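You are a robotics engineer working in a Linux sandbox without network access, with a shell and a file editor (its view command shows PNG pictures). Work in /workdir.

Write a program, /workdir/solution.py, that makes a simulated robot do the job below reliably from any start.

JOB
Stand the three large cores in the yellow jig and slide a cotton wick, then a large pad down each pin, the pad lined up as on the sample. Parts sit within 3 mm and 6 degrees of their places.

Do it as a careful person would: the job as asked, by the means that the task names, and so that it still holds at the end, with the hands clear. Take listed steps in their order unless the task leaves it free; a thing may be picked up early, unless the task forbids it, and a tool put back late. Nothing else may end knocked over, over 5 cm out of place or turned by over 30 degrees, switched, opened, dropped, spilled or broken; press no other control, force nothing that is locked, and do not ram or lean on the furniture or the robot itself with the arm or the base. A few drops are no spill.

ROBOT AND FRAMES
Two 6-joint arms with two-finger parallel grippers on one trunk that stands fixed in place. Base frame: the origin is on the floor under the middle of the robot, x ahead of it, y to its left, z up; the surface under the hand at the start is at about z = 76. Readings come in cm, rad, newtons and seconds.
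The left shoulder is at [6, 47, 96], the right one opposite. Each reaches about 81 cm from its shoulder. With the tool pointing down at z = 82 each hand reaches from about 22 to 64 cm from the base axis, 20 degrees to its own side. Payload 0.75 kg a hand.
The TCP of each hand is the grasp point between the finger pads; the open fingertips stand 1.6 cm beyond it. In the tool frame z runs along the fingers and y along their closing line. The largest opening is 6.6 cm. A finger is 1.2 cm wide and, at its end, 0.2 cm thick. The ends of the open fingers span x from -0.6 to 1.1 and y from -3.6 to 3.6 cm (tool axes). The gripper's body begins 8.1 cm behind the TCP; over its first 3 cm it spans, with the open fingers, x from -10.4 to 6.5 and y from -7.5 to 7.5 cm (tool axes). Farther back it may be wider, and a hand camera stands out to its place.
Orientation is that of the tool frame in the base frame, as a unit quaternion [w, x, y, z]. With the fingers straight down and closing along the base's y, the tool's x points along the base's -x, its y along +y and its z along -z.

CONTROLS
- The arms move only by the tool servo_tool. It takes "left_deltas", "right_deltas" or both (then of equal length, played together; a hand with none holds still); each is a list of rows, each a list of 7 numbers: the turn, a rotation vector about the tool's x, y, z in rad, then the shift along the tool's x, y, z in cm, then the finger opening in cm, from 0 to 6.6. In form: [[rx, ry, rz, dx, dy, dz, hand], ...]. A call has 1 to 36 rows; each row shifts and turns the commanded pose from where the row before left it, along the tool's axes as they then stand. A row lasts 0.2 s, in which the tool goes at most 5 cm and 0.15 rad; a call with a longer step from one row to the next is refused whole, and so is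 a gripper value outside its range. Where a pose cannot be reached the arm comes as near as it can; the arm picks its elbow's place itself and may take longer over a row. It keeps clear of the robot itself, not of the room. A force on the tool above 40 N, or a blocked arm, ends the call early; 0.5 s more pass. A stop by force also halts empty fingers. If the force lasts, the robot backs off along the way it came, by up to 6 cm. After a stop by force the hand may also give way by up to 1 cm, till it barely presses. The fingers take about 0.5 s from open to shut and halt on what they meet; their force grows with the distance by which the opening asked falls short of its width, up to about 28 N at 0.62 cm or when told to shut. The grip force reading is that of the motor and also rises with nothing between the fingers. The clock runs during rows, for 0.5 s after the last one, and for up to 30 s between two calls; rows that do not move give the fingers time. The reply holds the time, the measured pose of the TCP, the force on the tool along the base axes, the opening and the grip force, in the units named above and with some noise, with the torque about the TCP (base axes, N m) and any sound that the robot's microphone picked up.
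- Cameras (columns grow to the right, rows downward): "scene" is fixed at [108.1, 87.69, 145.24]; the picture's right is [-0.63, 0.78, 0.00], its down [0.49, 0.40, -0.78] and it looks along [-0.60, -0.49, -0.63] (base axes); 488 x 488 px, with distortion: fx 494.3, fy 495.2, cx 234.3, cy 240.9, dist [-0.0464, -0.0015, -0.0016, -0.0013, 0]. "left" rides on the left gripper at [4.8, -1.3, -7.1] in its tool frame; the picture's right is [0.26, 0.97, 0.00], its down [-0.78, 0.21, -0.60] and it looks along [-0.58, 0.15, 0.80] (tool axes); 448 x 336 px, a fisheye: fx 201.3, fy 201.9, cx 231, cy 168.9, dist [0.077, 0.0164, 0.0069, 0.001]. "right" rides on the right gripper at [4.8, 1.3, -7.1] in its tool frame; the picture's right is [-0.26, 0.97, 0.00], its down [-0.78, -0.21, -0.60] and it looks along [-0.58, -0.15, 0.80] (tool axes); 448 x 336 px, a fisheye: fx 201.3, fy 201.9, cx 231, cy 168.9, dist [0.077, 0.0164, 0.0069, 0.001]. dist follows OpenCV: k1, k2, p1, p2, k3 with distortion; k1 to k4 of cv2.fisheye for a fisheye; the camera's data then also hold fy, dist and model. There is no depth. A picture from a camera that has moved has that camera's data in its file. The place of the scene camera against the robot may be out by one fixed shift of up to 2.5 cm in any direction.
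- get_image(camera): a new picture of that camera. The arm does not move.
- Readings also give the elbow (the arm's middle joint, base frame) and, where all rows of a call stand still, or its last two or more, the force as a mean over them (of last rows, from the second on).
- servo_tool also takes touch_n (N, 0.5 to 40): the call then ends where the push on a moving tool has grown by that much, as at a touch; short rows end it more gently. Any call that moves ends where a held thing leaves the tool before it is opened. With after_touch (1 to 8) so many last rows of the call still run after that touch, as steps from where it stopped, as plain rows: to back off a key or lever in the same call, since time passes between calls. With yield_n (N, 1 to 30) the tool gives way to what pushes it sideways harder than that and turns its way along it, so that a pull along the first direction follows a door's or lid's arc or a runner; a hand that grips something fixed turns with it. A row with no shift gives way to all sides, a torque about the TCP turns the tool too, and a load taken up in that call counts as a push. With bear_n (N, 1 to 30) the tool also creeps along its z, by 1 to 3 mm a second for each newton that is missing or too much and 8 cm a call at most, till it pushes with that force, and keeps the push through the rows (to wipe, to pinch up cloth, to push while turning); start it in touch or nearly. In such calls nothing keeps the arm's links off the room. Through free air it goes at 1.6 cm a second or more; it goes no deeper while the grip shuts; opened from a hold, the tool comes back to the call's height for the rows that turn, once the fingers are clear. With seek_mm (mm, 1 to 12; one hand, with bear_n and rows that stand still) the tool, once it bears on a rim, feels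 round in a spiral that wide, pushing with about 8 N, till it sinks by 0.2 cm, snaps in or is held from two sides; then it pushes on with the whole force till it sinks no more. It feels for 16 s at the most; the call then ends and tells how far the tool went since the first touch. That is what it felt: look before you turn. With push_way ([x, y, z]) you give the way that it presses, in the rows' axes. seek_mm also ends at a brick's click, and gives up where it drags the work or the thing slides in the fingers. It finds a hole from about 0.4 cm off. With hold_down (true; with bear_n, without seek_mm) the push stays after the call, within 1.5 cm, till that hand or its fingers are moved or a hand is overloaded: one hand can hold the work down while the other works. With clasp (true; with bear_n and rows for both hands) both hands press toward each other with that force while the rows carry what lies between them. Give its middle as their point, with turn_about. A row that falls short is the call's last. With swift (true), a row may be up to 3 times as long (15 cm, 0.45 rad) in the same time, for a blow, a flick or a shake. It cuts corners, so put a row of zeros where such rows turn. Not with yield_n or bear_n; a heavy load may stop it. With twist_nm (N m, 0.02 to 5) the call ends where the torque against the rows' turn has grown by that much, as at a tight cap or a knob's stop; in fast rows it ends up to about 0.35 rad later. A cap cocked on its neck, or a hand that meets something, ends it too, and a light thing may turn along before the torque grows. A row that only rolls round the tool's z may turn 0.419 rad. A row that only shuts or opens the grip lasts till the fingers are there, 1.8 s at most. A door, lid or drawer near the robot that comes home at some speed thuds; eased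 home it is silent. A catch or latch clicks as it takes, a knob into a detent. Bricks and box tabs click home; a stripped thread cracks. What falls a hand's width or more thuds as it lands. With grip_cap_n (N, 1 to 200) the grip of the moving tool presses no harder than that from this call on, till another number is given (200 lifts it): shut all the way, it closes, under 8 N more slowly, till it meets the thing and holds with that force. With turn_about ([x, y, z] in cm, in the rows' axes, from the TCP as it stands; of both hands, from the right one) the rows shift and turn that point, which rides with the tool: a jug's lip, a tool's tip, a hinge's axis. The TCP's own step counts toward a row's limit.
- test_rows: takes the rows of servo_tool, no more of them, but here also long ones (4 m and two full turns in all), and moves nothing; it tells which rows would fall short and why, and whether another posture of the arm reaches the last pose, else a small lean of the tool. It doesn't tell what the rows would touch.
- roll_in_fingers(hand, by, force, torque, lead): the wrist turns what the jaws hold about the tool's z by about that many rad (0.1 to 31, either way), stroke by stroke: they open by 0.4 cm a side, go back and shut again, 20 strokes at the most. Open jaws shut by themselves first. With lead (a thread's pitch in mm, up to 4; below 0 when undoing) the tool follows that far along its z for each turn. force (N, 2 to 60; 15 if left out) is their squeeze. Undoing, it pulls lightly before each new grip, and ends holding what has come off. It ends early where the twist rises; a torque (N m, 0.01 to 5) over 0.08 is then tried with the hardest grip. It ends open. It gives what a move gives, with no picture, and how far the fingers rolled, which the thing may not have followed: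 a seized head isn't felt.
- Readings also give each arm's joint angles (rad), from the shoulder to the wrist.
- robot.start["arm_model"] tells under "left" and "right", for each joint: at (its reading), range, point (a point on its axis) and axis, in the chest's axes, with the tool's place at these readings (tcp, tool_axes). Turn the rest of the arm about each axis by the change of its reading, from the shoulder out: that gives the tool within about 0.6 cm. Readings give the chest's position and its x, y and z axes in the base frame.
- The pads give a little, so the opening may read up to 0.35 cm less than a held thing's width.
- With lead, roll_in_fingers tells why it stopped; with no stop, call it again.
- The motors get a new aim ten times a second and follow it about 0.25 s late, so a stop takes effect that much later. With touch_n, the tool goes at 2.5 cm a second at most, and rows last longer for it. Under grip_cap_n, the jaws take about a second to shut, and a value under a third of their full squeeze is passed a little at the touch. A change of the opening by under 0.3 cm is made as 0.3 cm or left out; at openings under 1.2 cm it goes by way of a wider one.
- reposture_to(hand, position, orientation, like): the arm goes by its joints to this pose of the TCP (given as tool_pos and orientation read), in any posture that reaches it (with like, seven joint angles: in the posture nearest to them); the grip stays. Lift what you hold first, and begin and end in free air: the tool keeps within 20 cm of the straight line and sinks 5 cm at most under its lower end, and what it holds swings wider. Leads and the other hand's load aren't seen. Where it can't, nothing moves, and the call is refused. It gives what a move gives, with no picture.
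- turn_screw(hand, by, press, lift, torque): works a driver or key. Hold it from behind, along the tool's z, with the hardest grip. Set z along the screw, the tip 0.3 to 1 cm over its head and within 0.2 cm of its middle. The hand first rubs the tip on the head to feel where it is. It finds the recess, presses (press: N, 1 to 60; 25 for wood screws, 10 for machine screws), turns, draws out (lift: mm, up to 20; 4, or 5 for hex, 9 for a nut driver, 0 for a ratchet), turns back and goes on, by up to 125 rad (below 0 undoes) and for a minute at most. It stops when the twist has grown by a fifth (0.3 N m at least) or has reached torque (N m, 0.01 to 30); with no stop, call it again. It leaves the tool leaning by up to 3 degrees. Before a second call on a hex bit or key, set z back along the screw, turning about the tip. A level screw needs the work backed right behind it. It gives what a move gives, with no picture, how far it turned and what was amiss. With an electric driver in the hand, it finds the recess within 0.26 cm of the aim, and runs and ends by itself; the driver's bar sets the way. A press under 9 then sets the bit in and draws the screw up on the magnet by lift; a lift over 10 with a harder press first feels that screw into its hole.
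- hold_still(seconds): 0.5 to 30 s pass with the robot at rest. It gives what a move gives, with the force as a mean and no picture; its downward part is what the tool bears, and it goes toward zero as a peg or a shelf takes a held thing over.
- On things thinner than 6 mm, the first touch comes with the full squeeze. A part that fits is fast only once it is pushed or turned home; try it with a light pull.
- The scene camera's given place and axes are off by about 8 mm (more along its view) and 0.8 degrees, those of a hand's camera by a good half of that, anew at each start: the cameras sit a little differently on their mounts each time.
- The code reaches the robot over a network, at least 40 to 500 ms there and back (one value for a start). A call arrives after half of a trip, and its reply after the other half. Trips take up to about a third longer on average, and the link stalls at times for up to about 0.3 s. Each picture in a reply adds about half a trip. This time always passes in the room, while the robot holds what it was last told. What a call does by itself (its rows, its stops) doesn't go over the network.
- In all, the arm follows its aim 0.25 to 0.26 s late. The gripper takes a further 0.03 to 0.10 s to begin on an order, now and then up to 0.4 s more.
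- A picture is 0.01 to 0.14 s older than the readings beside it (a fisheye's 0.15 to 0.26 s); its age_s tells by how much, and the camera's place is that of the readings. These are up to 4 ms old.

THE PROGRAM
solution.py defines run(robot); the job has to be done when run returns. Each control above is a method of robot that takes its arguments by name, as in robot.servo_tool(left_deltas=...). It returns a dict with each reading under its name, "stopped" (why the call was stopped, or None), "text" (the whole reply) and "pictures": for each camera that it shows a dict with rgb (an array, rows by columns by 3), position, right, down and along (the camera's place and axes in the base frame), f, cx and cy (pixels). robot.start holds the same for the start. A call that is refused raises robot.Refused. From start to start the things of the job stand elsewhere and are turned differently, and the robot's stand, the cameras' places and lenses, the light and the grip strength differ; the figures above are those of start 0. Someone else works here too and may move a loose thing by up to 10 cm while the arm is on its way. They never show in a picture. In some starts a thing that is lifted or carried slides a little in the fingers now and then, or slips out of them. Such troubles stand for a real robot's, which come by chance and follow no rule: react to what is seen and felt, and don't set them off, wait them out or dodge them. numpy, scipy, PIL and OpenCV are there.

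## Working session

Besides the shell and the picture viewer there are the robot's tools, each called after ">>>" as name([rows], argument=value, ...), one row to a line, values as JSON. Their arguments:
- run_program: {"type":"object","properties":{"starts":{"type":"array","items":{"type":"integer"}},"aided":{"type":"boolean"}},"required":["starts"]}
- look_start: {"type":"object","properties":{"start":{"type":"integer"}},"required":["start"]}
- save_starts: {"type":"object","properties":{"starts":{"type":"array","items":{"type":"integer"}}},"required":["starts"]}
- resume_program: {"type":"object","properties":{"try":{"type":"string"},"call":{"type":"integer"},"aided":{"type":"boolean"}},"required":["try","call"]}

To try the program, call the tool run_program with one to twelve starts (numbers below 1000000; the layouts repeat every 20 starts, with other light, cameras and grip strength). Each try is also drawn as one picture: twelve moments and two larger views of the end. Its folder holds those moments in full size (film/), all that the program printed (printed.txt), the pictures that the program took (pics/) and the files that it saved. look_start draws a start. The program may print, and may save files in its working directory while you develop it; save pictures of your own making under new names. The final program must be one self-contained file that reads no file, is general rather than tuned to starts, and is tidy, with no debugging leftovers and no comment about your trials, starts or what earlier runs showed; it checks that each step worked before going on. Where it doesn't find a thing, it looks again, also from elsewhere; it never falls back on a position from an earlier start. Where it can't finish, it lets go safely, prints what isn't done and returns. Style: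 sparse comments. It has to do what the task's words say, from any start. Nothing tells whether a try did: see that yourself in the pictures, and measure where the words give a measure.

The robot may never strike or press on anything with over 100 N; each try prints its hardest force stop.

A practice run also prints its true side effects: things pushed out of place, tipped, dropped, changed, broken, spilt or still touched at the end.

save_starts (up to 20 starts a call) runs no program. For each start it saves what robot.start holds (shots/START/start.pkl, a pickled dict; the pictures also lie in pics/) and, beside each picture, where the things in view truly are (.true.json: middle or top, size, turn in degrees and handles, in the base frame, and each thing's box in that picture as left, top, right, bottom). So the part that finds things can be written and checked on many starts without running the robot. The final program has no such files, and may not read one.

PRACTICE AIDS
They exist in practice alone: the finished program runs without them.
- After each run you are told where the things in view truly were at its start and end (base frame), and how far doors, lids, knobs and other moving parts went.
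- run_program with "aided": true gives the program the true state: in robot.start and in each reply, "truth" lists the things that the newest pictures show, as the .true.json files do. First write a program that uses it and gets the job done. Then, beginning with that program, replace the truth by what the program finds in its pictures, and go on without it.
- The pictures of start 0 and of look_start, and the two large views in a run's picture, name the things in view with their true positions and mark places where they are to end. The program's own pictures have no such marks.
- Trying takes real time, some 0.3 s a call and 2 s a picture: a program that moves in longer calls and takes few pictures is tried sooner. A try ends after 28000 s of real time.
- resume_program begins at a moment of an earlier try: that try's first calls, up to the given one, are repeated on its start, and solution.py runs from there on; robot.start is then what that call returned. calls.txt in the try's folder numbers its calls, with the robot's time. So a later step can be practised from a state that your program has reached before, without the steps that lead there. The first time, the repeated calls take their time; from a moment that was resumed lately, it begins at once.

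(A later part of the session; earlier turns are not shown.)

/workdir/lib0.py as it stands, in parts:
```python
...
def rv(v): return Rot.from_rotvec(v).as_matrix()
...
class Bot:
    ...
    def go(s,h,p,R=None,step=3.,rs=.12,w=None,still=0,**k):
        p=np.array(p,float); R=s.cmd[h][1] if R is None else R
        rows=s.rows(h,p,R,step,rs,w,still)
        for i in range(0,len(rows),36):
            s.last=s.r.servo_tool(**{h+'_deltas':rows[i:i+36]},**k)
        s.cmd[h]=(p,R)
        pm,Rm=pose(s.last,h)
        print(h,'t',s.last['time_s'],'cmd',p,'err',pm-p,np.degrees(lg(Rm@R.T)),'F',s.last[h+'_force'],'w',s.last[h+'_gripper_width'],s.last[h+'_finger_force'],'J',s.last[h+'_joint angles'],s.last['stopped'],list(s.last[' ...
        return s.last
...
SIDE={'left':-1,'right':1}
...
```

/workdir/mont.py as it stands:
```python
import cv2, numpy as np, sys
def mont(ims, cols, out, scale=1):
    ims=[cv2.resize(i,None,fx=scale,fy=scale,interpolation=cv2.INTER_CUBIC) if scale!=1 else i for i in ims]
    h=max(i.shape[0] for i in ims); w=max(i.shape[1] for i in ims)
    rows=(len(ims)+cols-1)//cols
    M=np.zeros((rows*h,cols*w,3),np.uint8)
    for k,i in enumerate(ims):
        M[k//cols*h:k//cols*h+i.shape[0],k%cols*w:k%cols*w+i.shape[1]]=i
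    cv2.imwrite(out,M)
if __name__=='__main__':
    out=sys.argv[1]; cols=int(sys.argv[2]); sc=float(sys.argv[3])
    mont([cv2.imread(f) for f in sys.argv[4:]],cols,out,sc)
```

View /workdir/v/a.png

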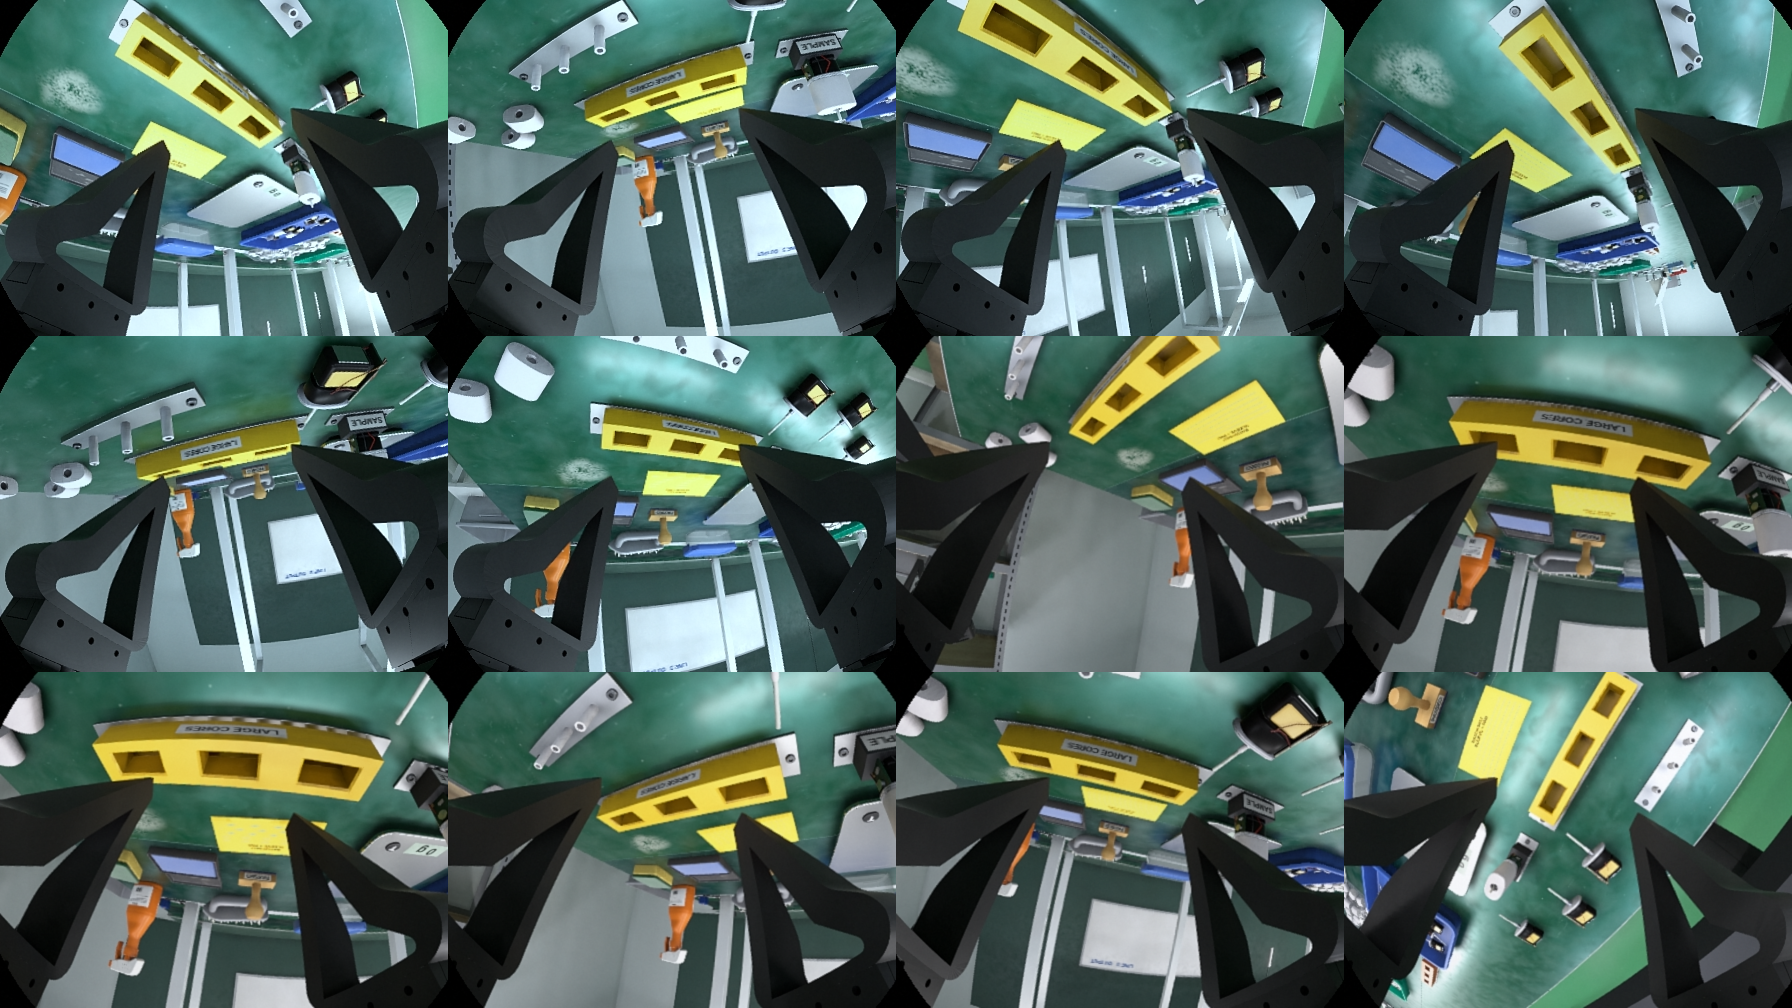

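```bash
cd /workdir; cat > cam0.py <<'E'
exec(open('/workdir/lib0.py').read())
from mont import mont
class Cam:
    def __init__(s,p):
        s.p=np.array(p['position'],float); R=np.stack([p['right'],p['down'],p['along']],1); u,_,v=np.linalg.svd(R); s.R=u@v
        s.f=np.array([p['f'],p['fy']]); s.c=np.array([p['cx'],p['cy']]); s.k=p['dist']; s.fish=p['model']=='fisheye'; s.rgb=p['rgb']
    def pix(s,C):
        k=s.k
        if s.fish:
            r=np.hypot(C[...,0],C[...,1])+1e-12; t=np.arctan2(r,C[...,2]); t2=t*t
            return C[...,:2]*(t*(1+t2*(k[0]+t2*(k[1]+t2*(k[2]+t2*k[3]))))/r)[...,None]*s.f+s.c
        x=C[...,0]/C[...,2];y=C[...,1]/C[...,2];r2=x*x+y*y;g=1+r2*(k[0]+r2*k[1])
        return np.stack([x*g+2*k[2]*x*y+k[3]*(r2+2*x*x),y*g+k[2]*(r2+2*y*y)+2*k[3]*x*y],-1)*s.f+s.c
    def proj(s,P): return s.pix((np.asarray(P)-s.p)@s.R)
    def ray_c(s,uv):
        d=(np.asarray(uv,float)-s.c)/s.f; td=np.linalg.norm(d,axis=-1)+1e-12; t=td.copy(); k=s.k
        for _ in range(12):
            t2=t*t; t=t-(t*(1+t2*(k[0]+t2*(k[1]+t2*(k[2]+t2*k[3]))))-td)/(1+t2*(3*k[0]+t2*(5*k[1]+t2*(7*k[2]+9*t2*k[3]))))
        return np.concatenate([d*(np.sin(t)/td)[...,None],np.cos(t)[...,None]],-1)
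    def plan(s,x0,x1,y0,y1,z,res=.05):
        X,Y=np.meshgrid(np.arange(x1,x0,-res),np.arange(y1,y0,-res),indexing='ij')
        uv=s.proj(np.stack([X,Y,np.full_like(X,z)],-1)).astype(np.float32)
        return cv2.remap(s.rgb,uv[...,0],uv[...,1],cv2.INTER_CUBIC)
def load(d): return pickle.load(open(f'/workdir/runs/{d}/log.pkl','rb'))
def camof(e): return Cam(e['reply']['pictures'][e['cam']])
E
python3 - <<'E'
exec(open('/workdir/cam0.py').read())
out=[]
for st,z in((3,76.2),(3,79),(4,76.2),(4,79)):
    s=pickle.load(open(f'shots/{st}/start.pkl','rb'))
    c=Cam(s['pictures']['scene']); im=np.ascontiguousarray(c.plan(34,54,-16,22,z,.04)[...,::-1])
    for x in range(34,55,2): cv2.putText(im,str(x),(0,int((54-x)/.04)+4),0,.4,(0,0,255)); cv2.line(im,(20,int((54-x)/.04)),(2000,int((54-x)/.04)),(0,0,160),1)
    for y in range(-16,23,2): cv2.putText(im,str(y),(int((22-y)/.04),10),0,.4,(0,0,255)); cv2.line(im,(int((22-y)/.04),12),(int((22-y)/.04),2000),(0,0,160),1)
    out.append(im)
mont(out,2,'v/a.png')
E
```

```text
(no output)
```

View /workdir/v/a.png

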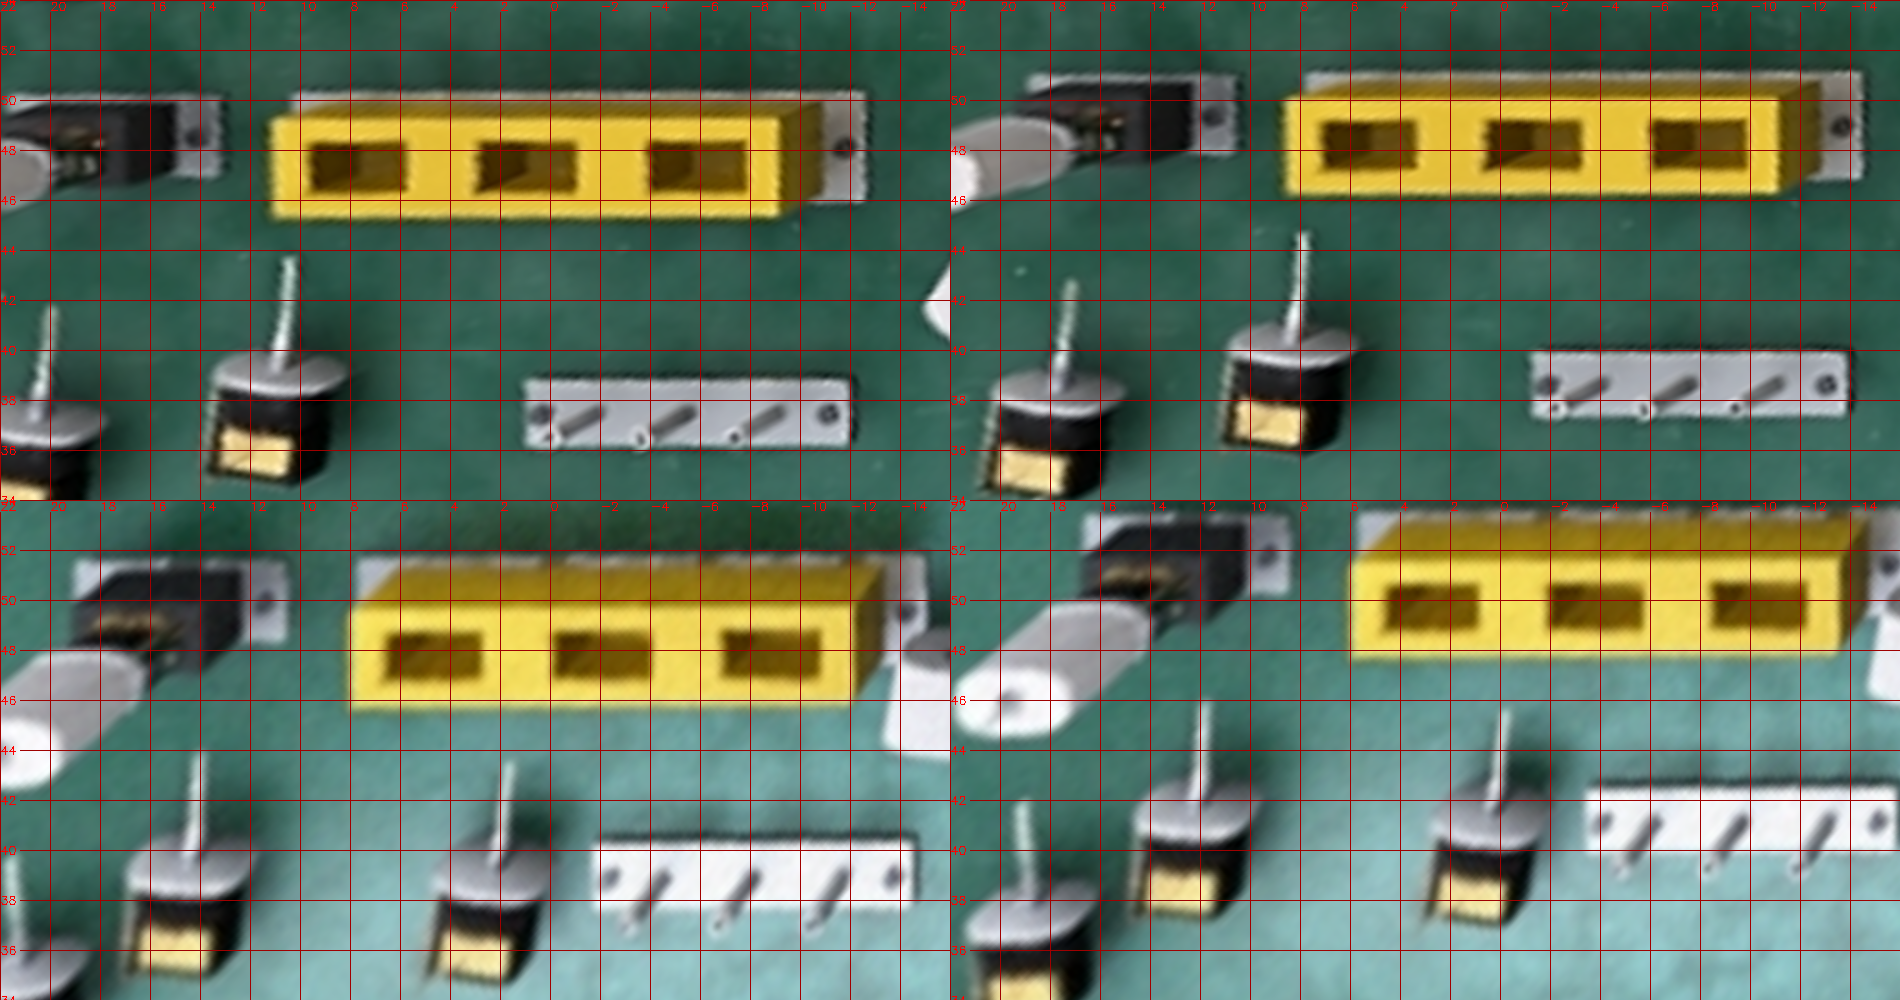

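```bash
cd /workdir; cat > fit0.py <<'E'
exec(open('/workdir/cam0.py').read())
from scipy.optimize import least_squares
from scipy import ndimage as ni
YEL=np.array([.7,0,-.7]); LUM=np.array([.4,.45,.15]); RG=np.array([.6,.4,0]); RED=np.array([1.,0,0])
def seg(a,b,inward,w,step=.5,trim=.15):
    a=np.array(a,float);b=np.array(b,float);L=np.linalg.norm(b-a);t=(b-a)/L
    n=max(2,int(round(L/step)));s=np.linspace(trim,L-trim,n)
    return np.hstack([a+s[:,None]*t,np.tile(np.r_[t,inward,w],(n,1))])
def jig_model(g,eye,g0=None):
    hx,hy,top,px,py,pitch,base,rx,ry,rhx,rhy,rz,phx,phy=g
    E=[]
    for s in(-1,1):
        vx=s*eye[0]>2.2; vy=s*eye[1]>10.1
        E.append(seg([s*hx,-hy,top],[s*hx,hy,top],[-s,0,0],RG if vx else YEL,step=.5*hy/9.9))
        E.append(seg([-hx,s*hy,top],[hx,s*hy,top],[0,-s,0],RG if vy else YEL,step=.3*hx/2))
        for t in(-1,1):
            wx=t*eye[0]>2.2
            if vy!=wx: E.append(seg([t*hx,s*hy,base],[t*hx,s*hy,top],[-t,0,0] if vy else [0,-s,0],YEL,step=.3*(top-base)/2.5))
        if vy: E.append(seg([-hx,s*hy,base],[hx,s*hy,base],[0,0,1],YEL,step=.3*hx/2))
        for k in(-1,0,1):
            y=k*pitch
            E.append(seg([s*px,y-py,top],[s*px,y+py,top],[s,0,0],RG,step=.4*py/1.9))
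            E.append(seg([-px,y+s*py,top],[px,y+s*py,top],[0,s,0],RG,step=.3*px))
        if s*(eye[0]-rx)<0: E.append(seg([rx+s*rhx,ry-rhy,rz],[rx+s*rhx,ry+rhy,rz],[-s,0,0],RED,step=.5*rhy/6.4))
        else: E.append(seg([rx+s*rhx,ry-rhy,rz],[rx+s*rhx,ry+rhy,rz],[-s,0,0],RED,step=.5*rhy/6.4))
        E.append(seg([rx-rhx,ry+s*rhy,rz],[rx+rhx,ry+s*rhy,rz],[0,-s,0],RED,step=.3*rhx/1.35))
    return np.vstack(E)
G0=np.array([2,9.9,2.7,1.,1.92,6.6,.2,-10.7,-4.5,1.35,6.4,.2,2.2,11.5])
def frames(cam,E):
    uv=cam.proj(E[:,:3]); t=cam.proj(E[:,:3]+.01*E[:,3:6])-uv; i=cam.proj(E[:,:3]+.01*E[:,6:9])-uv
    n=np.stack([-t[:,1],t[:,0]],1); n/=np.linalg.norm(n,axis=1)[:,None]+1e-12
    n*=np.sign((n*i).sum(1))[:,None]
    return uv,n
def profile(img,uv,n,w,r):
    s=np.arange(-r-1,r+1.01,.5); t=np.stack([-n[:,1],n[:,0]],1); V=0
    for o in(-.7,.7):
        P=(uv[:,None]+s[None,:,None]*n[:,None]+o*t[:,None]).astype(np.float32)
        V=V+cv2.remap(img,P[...,0],P[...,1],cv2.INTER_LINEAR,borderMode=cv2.BORDER_REPLICATE)/2
    F=(V*w[:,None]).sum(2)
    return s[2:-2],(F[:,4:]-F[:,:-4])/2
def search(cam,img,E,r,bad):
    uv,n=frames(cam,E); s,D=profile(img,uv,n,E[:,9:12],r)
    k=np.argmax(D*np.exp(-.5*(s/(r*.9))**2),1); k=np.clip(k,1,len(s)-2); i=np.arange(len(k))
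    for _ in range(2):
        k=np.clip(k+np.argmax(np.stack([D[i,k-1],D[i,k],D[i,k+1]],1),1)-1,1,len(s)-2)
    a,b,c=D[i,k-1],D[i,k],D[i,k+1]
    off=s[k]+.5*np.clip((a-c)/(2*(a-2*b+c)-1e-9),-1,1)
    T=uv+off[:,None]*n
    ok=(b>4)&(b>=a)&(b>=c)&(T[:,0]>3)&(T[:,0]<444)&(T[:,1]>3)&(T[:,1]<332)
    ok&=~bad[np.clip(T[:,1].round().astype(int),0,335),np.clip(T[:,0].round().astype(int),0,447)]
    return T,n,ok*np.minimum(b/15,1)
def moved(cam,x,pivot):
    import copy; c=copy.copy(cam); D=rv(x[3:]); c.R=D@cam.R; c.p=pivot+D@(cam.p-pivot)+x[:3]; return c
def draw(cam,E,wt=None,sc=2):
    im=cv2.resize(np.ascontiguousarray(cam.rgb[...,::-1]),None,fx=sc,fy=sc,interpolation=cv2.INTER_CUBIC)
    for k,p in enumerate(cam.proj(E[:,:3])):
        cv2.circle(im,tuple(int(v) for v in np.round(((p+.5)*sc-.5)*8)),8,(0,0,255) if wt is None or wt[k]>0 else (255,0,0),-1,cv2.LINE_AA,3)
    return im
def fit_cam(cam,O,g,bad,coarse=True):
    img=cam.rgb.astype(np.float32); E=jig_model(g,cam.p-O); E[:,:3]+=O
    if coarse:
        uv,n=frames(cam,E); Y=cv2.GaussianBlur(np.clip(img[...,0]-img[...,2],0,80)+.3*img[...,0],(0,0),1.5)
        gx=cv2.Sobel(Y,cv2.CV_32F,1,0)*~bad;gy=cv2.Sobel(Y,cv2.CV_32F,0,1)*~bad; m=np.hypot(gx,gy)+40; gx/=m;gy/=m
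        best=(-1e9,None);C=(E[:,:3]-cam.p)@cam.R; import copy
        for a in np.radians(np.arange(-8,8.1,.7)):
            for b in np.radians(np.arange(-8,8.1,.7)):
                for c in np.radians([-4,-2,0,2,4]):
                    D=rv([a,b,c]); u=cam.pix(C@D).round().astype(int); u=np.clip(u,0,[447,335])
                    sc=(gx[u[:,1],u[:,0]]*n[:,0]+gy[u[:,1],u[:,0]]*n[:,1]).sum()
                    if sc>best[0]: best=(sc,D)
        cam=copy.copy(cam); cam.R=cam.R@best[1]
    for r in((7,6,5,4,3,2,2) if coarse else (2,2)):
        E=jig_model(g,cam.p-O); E[:,:3]+=O
        T,n,wt=search(cam,img,E,r,bad)
        f=lambda x:np.r_[((moved(cam,x,O).proj(E[:,:3])-T)*n).sum(1)*wt,x[:3]*.3,x[3:]*5]
        sol=least_squares(f,np.zeros(6),loss='cauchy',f_scale=r/5); cam=moved(cam,sol.x,O)
    res=((cam.proj(E[:,:3])-T)*n).sum(1)
    return cam,E,T,n,wt,res,sol.jac.T@sol.jac
def badmask(ims):
    m=np.percentile(np.stack([i.max(2) for i in ims]),85,axis=0)<85
    return ni.binary_dilation(ni.binary_opening(m,iterations=1),iterations=4)
E
cat > ba.py <<'E'
exec(open('/workdir/fit0.py').read())
data=[]
for run,O in(('004_start3',[48.7,-2,76]),('004_start6',[43.7,-2,76])):
    L=load(run);O=np.array(O,float)
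    for h in SIDE:
        V=[e for e in L if e['cam']==h]
        bad=badmask([e['reply']['pictures'][h]['rgb'] for e in V if e['tag']=='view'])
        for e in V:
            c0=camof(e); c,E,T,n,wt,res,H=fit_cam(c0,O,G0,bad)
            data.append(dict(run=run,h=h,O=O,bad=bad,c0=c0,c=c,e=e,good=((abs(res)<.8)&(wt>0)).sum()/max(1,(wt>0).sum())))
g=G0.copy()
for it in range(4):
    A=np.zeros((len(g),len(g)));bb=np.zeros(len(g))
    for d in data:
        c,E,T,n,wt,res,H=fit_cam(d['c'],d['O'],g,d['bad'],False); d.update(c=c,H=H,E=E,wt=wt,res=res,good=((abs(res)<.6)&(wt>0)).sum()/max(1,(wt>0).sum()))
        if d['e']['tag']!='view' or d['good']<.5: continue
        O=d['O'];w=wt/np.sqrt(1+(res/.4)**2)
        Jc=np.stack([((moved(c,np.eye(6)[k]*1e-4,O).proj(E[:,:3])-c.proj(E[:,:3]))*n).sum(1)*1e4 for k in range(6)],1)*w[:,None]
        Jg=np.stack([((c.proj(jig_model(g+np.eye(len(g))[k]*1e-5,c.p-O)[:,:3]+O)-c.proj(E[:,:3]))*n).sum(1)*1e5 for k in range(len(g))],1)*w[:,None]
        Pp=np.eye(len(w))-Jc@np.linalg.solve(Jc.T@Jc+1e-3*np.eye(6),Jc.T)
        A+=Jg.T@Pp@Jg; bb-=Jg.T@Pp@(res*w)
    fix=np.zeros(len(g));fix[[5,11,12,13]]=1e9
    g+=np.linalg.solve(A+np.diag(fix+1),bb); print(g,np.median([d['good'] for d in data]))
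print(np.round([d['good'] for d in data if d['e']['tag']=='view'],2))
pickle.dump((g,data),open('ba.pkl','wb'))
mont([draw(d['c'],d['E'],d['wt']) for d in data if d['e']['tag']=='view'][3::25],2,'v/a.png')
E
time python3 ba.py
```

```text
Traceback (most recent call last):
  File "/workdir/ba.py", line 19, in <module>
    Jg=np.stack([((c.proj(jig_model(g+np.eye(len(g))[k]*1e-5,c.p-O)[:,:3]+O)-c.proj(E[:,:3]))*n).sum(1)*1e5 for k in range(len(g))],1)*w[:,None]
                   ~~~~~~~~~~~~~~~~~~~~~~~~~~~~~~~~~~~~~~~~~~~~~~~~~~~~~~~~~^~~~~~~~~~~~~~~~
ValueError: operands could not be broadcast together with shapes (303,2) (301,2) 

real	2m22.507s
user	2m17.559s
sys	0m0.569s
```

View /workdir/v/a.png

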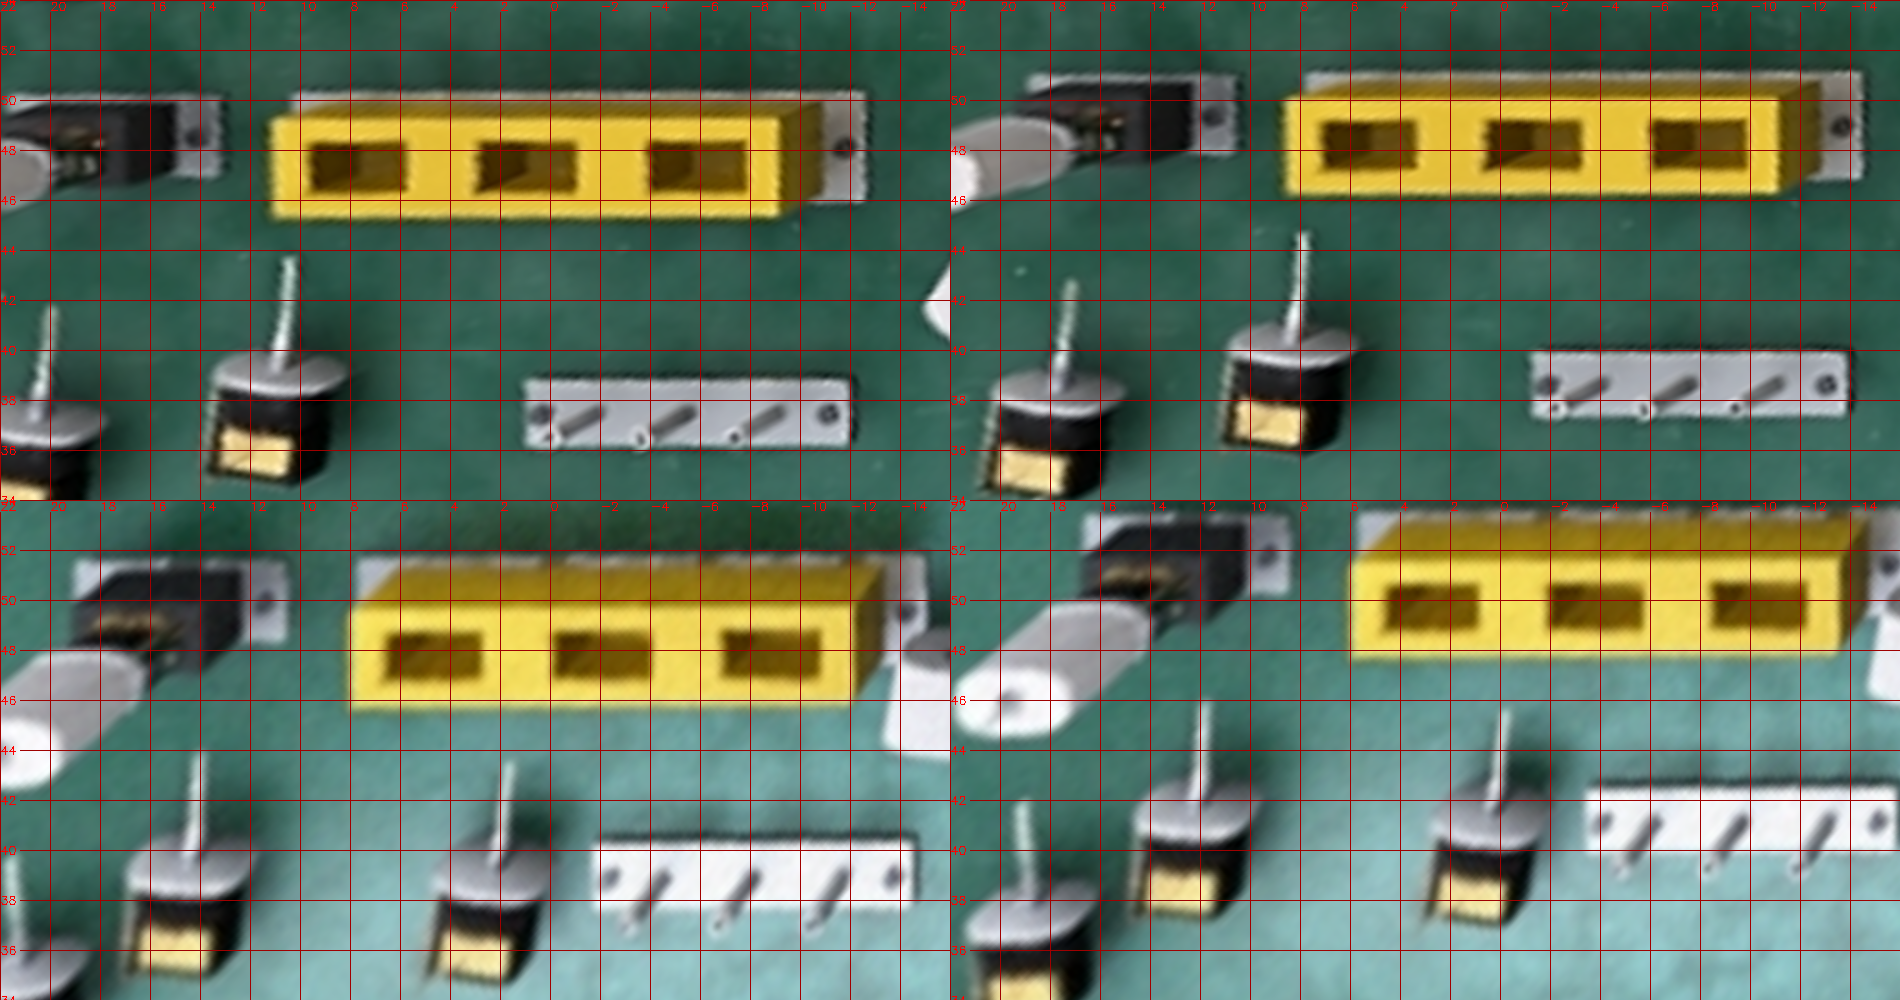

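```bash
cd /workdir; export OMP_NUM_THREADS=1; sed -i 's/n=max(2,int(round(L\/step)))/n=max(2,int(L\/step+.777))/' fit0.py
python3 - <<'E'
s=open('/workdir/fit0.py').read()
s=s.replace("""        f=lambda x:np.r_[((moved(cam,x,O).proj(E[:,:3])-T)*n).sum(1)*wt,x[:3]*.3,x[3:]*5]
        sol=least_squares(f,np.zeros(6),loss='cauchy',f_scale=r/5); cam=moved(cam,sol.x,O)
""","""        f=lambda x:((moved(cam,x,O).proj(E[:,:3])-T)*n).sum(1)
        r0=f(np.zeros(6)); J=np.stack([(f(np.eye(6)[k]*1e-4)-r0)*1e4 for k in range(6)],1); x=np.zeros(6)
        for _ in range(8):
            W=wt**2/(1+((r0+J@x)/(r/5))**2); H=J.T@(J*W[:,None]); x=-np.linalg.solve(H+np.diag([.1]*3+[25]*3),J.T@(W*r0))
        cam=moved(cam,x,O)
""").replace("sol.jac.T@sol.jac","H").replace("uv,n=frames(cam,E); Y=","E=E[::3];uv,n=frames(cam,E); Y=").replace("np.arange(-8,8.1,.7)","np.arange(-8,8.1,1.)")
open('/workdir/fit0.py','w').write(s)
E
time python3 ba.py
```

```text
[  1.94    9.876   2.561   0.985   1.906   6.6     0.037 -10.648  -4.527   1.313   6.43    0.2     2.2    11.5  ] 0.68472014366956Traceback (most recent call last):
  File "/workdir/ba.py", line 19, in <module>
    Jg=np.stack([((c.proj(jig_model(g+np.eye(len(g))[k]*1e-5,c.p-O)[:,:3]+O)-c.proj(E[:,:3]))*n).sum(1)*1e5 for k in range(len(g))],1)*w[:,None]
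                   ~~~~~~~~~~~~~~~~~~~~~~~~~~~~~~~~~~~~~~~~~~~~~~~~~~~~~~~~~^~~~~~~~~~~~~~~~
ValueError: operands could not be broadcast together with shapes (298,2) (312,2) 

real	1m3.990s
user	1m3.437s
sys	0m0.402s
```

```bash
cd /workdir; export OMP_NUM_THREADS=1; python3 - <<'E'
s=open('/workdir/ba.py').read()
s=s.replace("        O=d['O'];w=","        O=d['O'];E=jig_model(g,c.p-O);E[:,:3]+=O;T,n,wt=search(c,c.rgb.astype(np.float32),E,2,d['bad']);res=((c.proj(E[:,:3])-T)*n).sum(1);w=").replace("range(4)","range(7)")
open('/workdir/ba.py','w').write(s)
E
time python3 ba.py
```

```text
[  1.94    9.876   2.56    0.985   1.906   6.6     0.037 -10.648  -4.526   1.312   6.43    0.2     2.2    11.5  ] 0.68472014366956
[  1.918   9.867   2.504   0.984   1.903   6.6    -0.01  -10.631  -4.537   1.302   6.443   0.2     2.2    11.5  ] 0.7670000301686427
[  1.91    9.864   2.483   0.988   1.903   6.6    -0.029 -10.626  -4.541   1.299   6.447   0.2     2.2    11.5  ] 0.8100296442687747
[  1.907   9.863   2.473   0.991   1.903   6.6    -0.038 -10.624  -4.543   1.298   6.449   0.2     2.2    11.5  ] 0.8261708913882827
[  1.906   9.863   2.47    0.994   1.903   6.6    -0.041 -10.623  -4.545   1.298   6.45    0.2     2.2    11.5  ] 0.8330090791180286
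[  1.905   9.863   2.468   0.997   1.903   6.6    -0.044 -10.623  -4.545   1.298   6.451   0.2     2.2    11.5  ] 0.8330090791180286
[  1.905   9.863   2.467   0.999   1.903   6.6    -0.044 -10.623  -4.545   1.298   6.451   0.2     2.2    11.5  ] 0.8362484002681456
[0.85 0.85 0.8  0.86 0.87 0.86 0.81 0.94 0.87 0.81 0.83 0.85 0.81 0.79 0.79 0.79 0.84 0.84 0.9  0.88 1.   0.91 0.88 0.81 0.91 0.83 0.89 0.98 0.87 0.8  0.96
 0.65 0.76 0.97 0.86 0.71 0.85 0.94 0.88 0.87 0.83 0.96 0.86 0.93 0.86 0.98 0.82 0.96 0.89 0.89 0.88 0.84 0.83 0.79 0.81 0.84 0.83 0.86 0.9  0.86 0.86 0.83
 0.83 0.84 0.8  0.93 0.86 0.95 0.9  0.97 0.89 0.99 0.92 0.83 0.94 0.84 0.99 0.88 0.97 0.87 0.87 0.96 0.9  0.85 0.99 0.89 0.88 0.8  0.76 0.84 0.98 0.95 0.92
 0.97 0.87 0.99]
real	1m53.013s
user	1m50.895s
sys	0m0.940s
```

View /workdir/v/a.png

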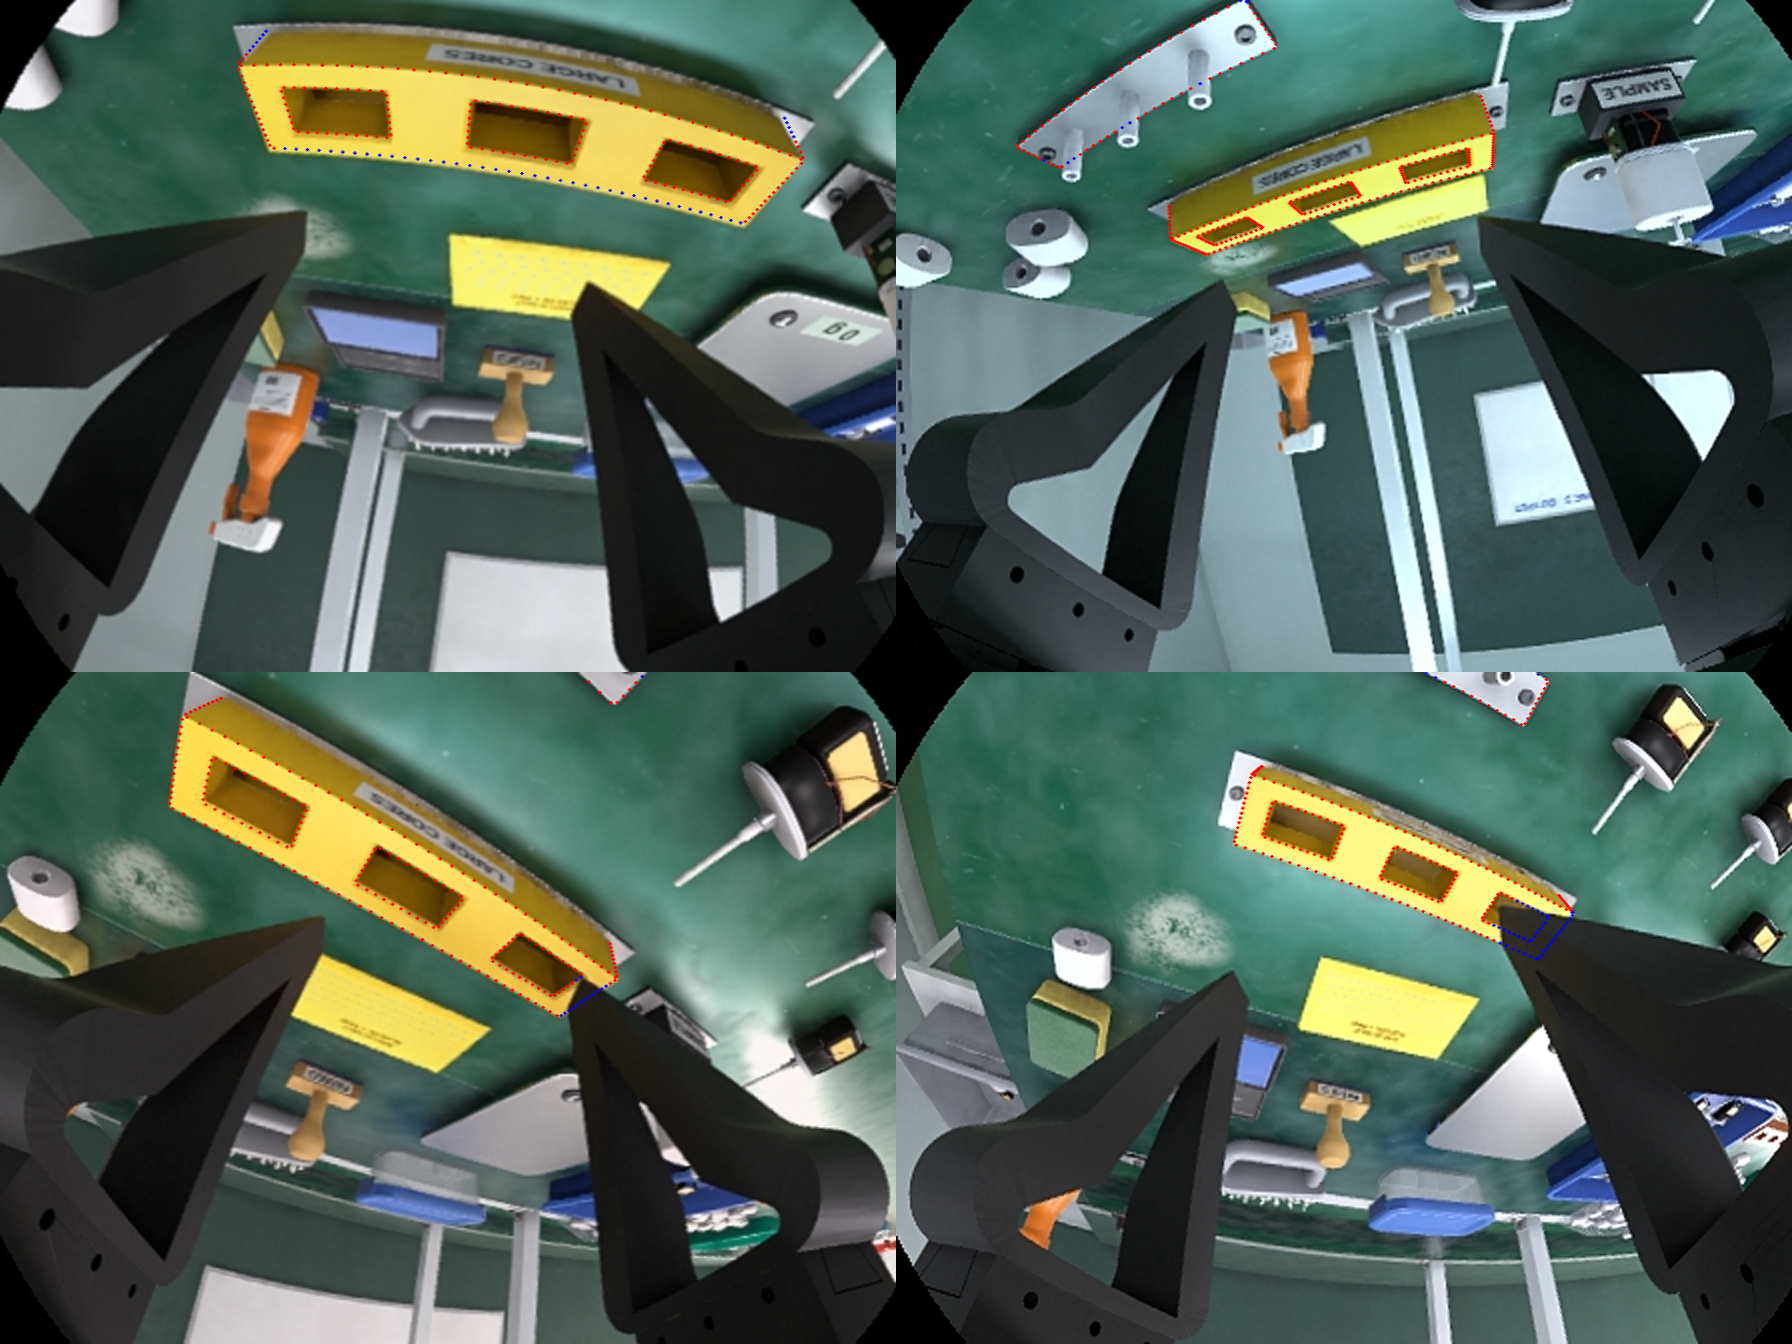

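```bash
cd /workdir; export OMP_NUM_THREADS=1; python3 - <<'E'
exec(open('/workdir/fit0.py').read())
L=load('003_start3')
def crop(e,x,y,w=90,h=70): return e['reply']['pictures'][e['cam']]['rgb'][y:y+h,x:x+w,::-1]
L4=[e for e in load('004_start6') if e['tag']=='view']
ims=[crop(L[1],210,115),crop(L[3],180,95),crop(L[1],55,0),crop(L[4],25,30,90,80),crop(L[12],195,50,110,135),crop(L[12],120,225,110,110),crop(L4[5],340,10,108,110),crop(L[14],215,100,110,100)]
mont(ims,4,'v/a.png',4.4)
E
```

```text
(no output)
```

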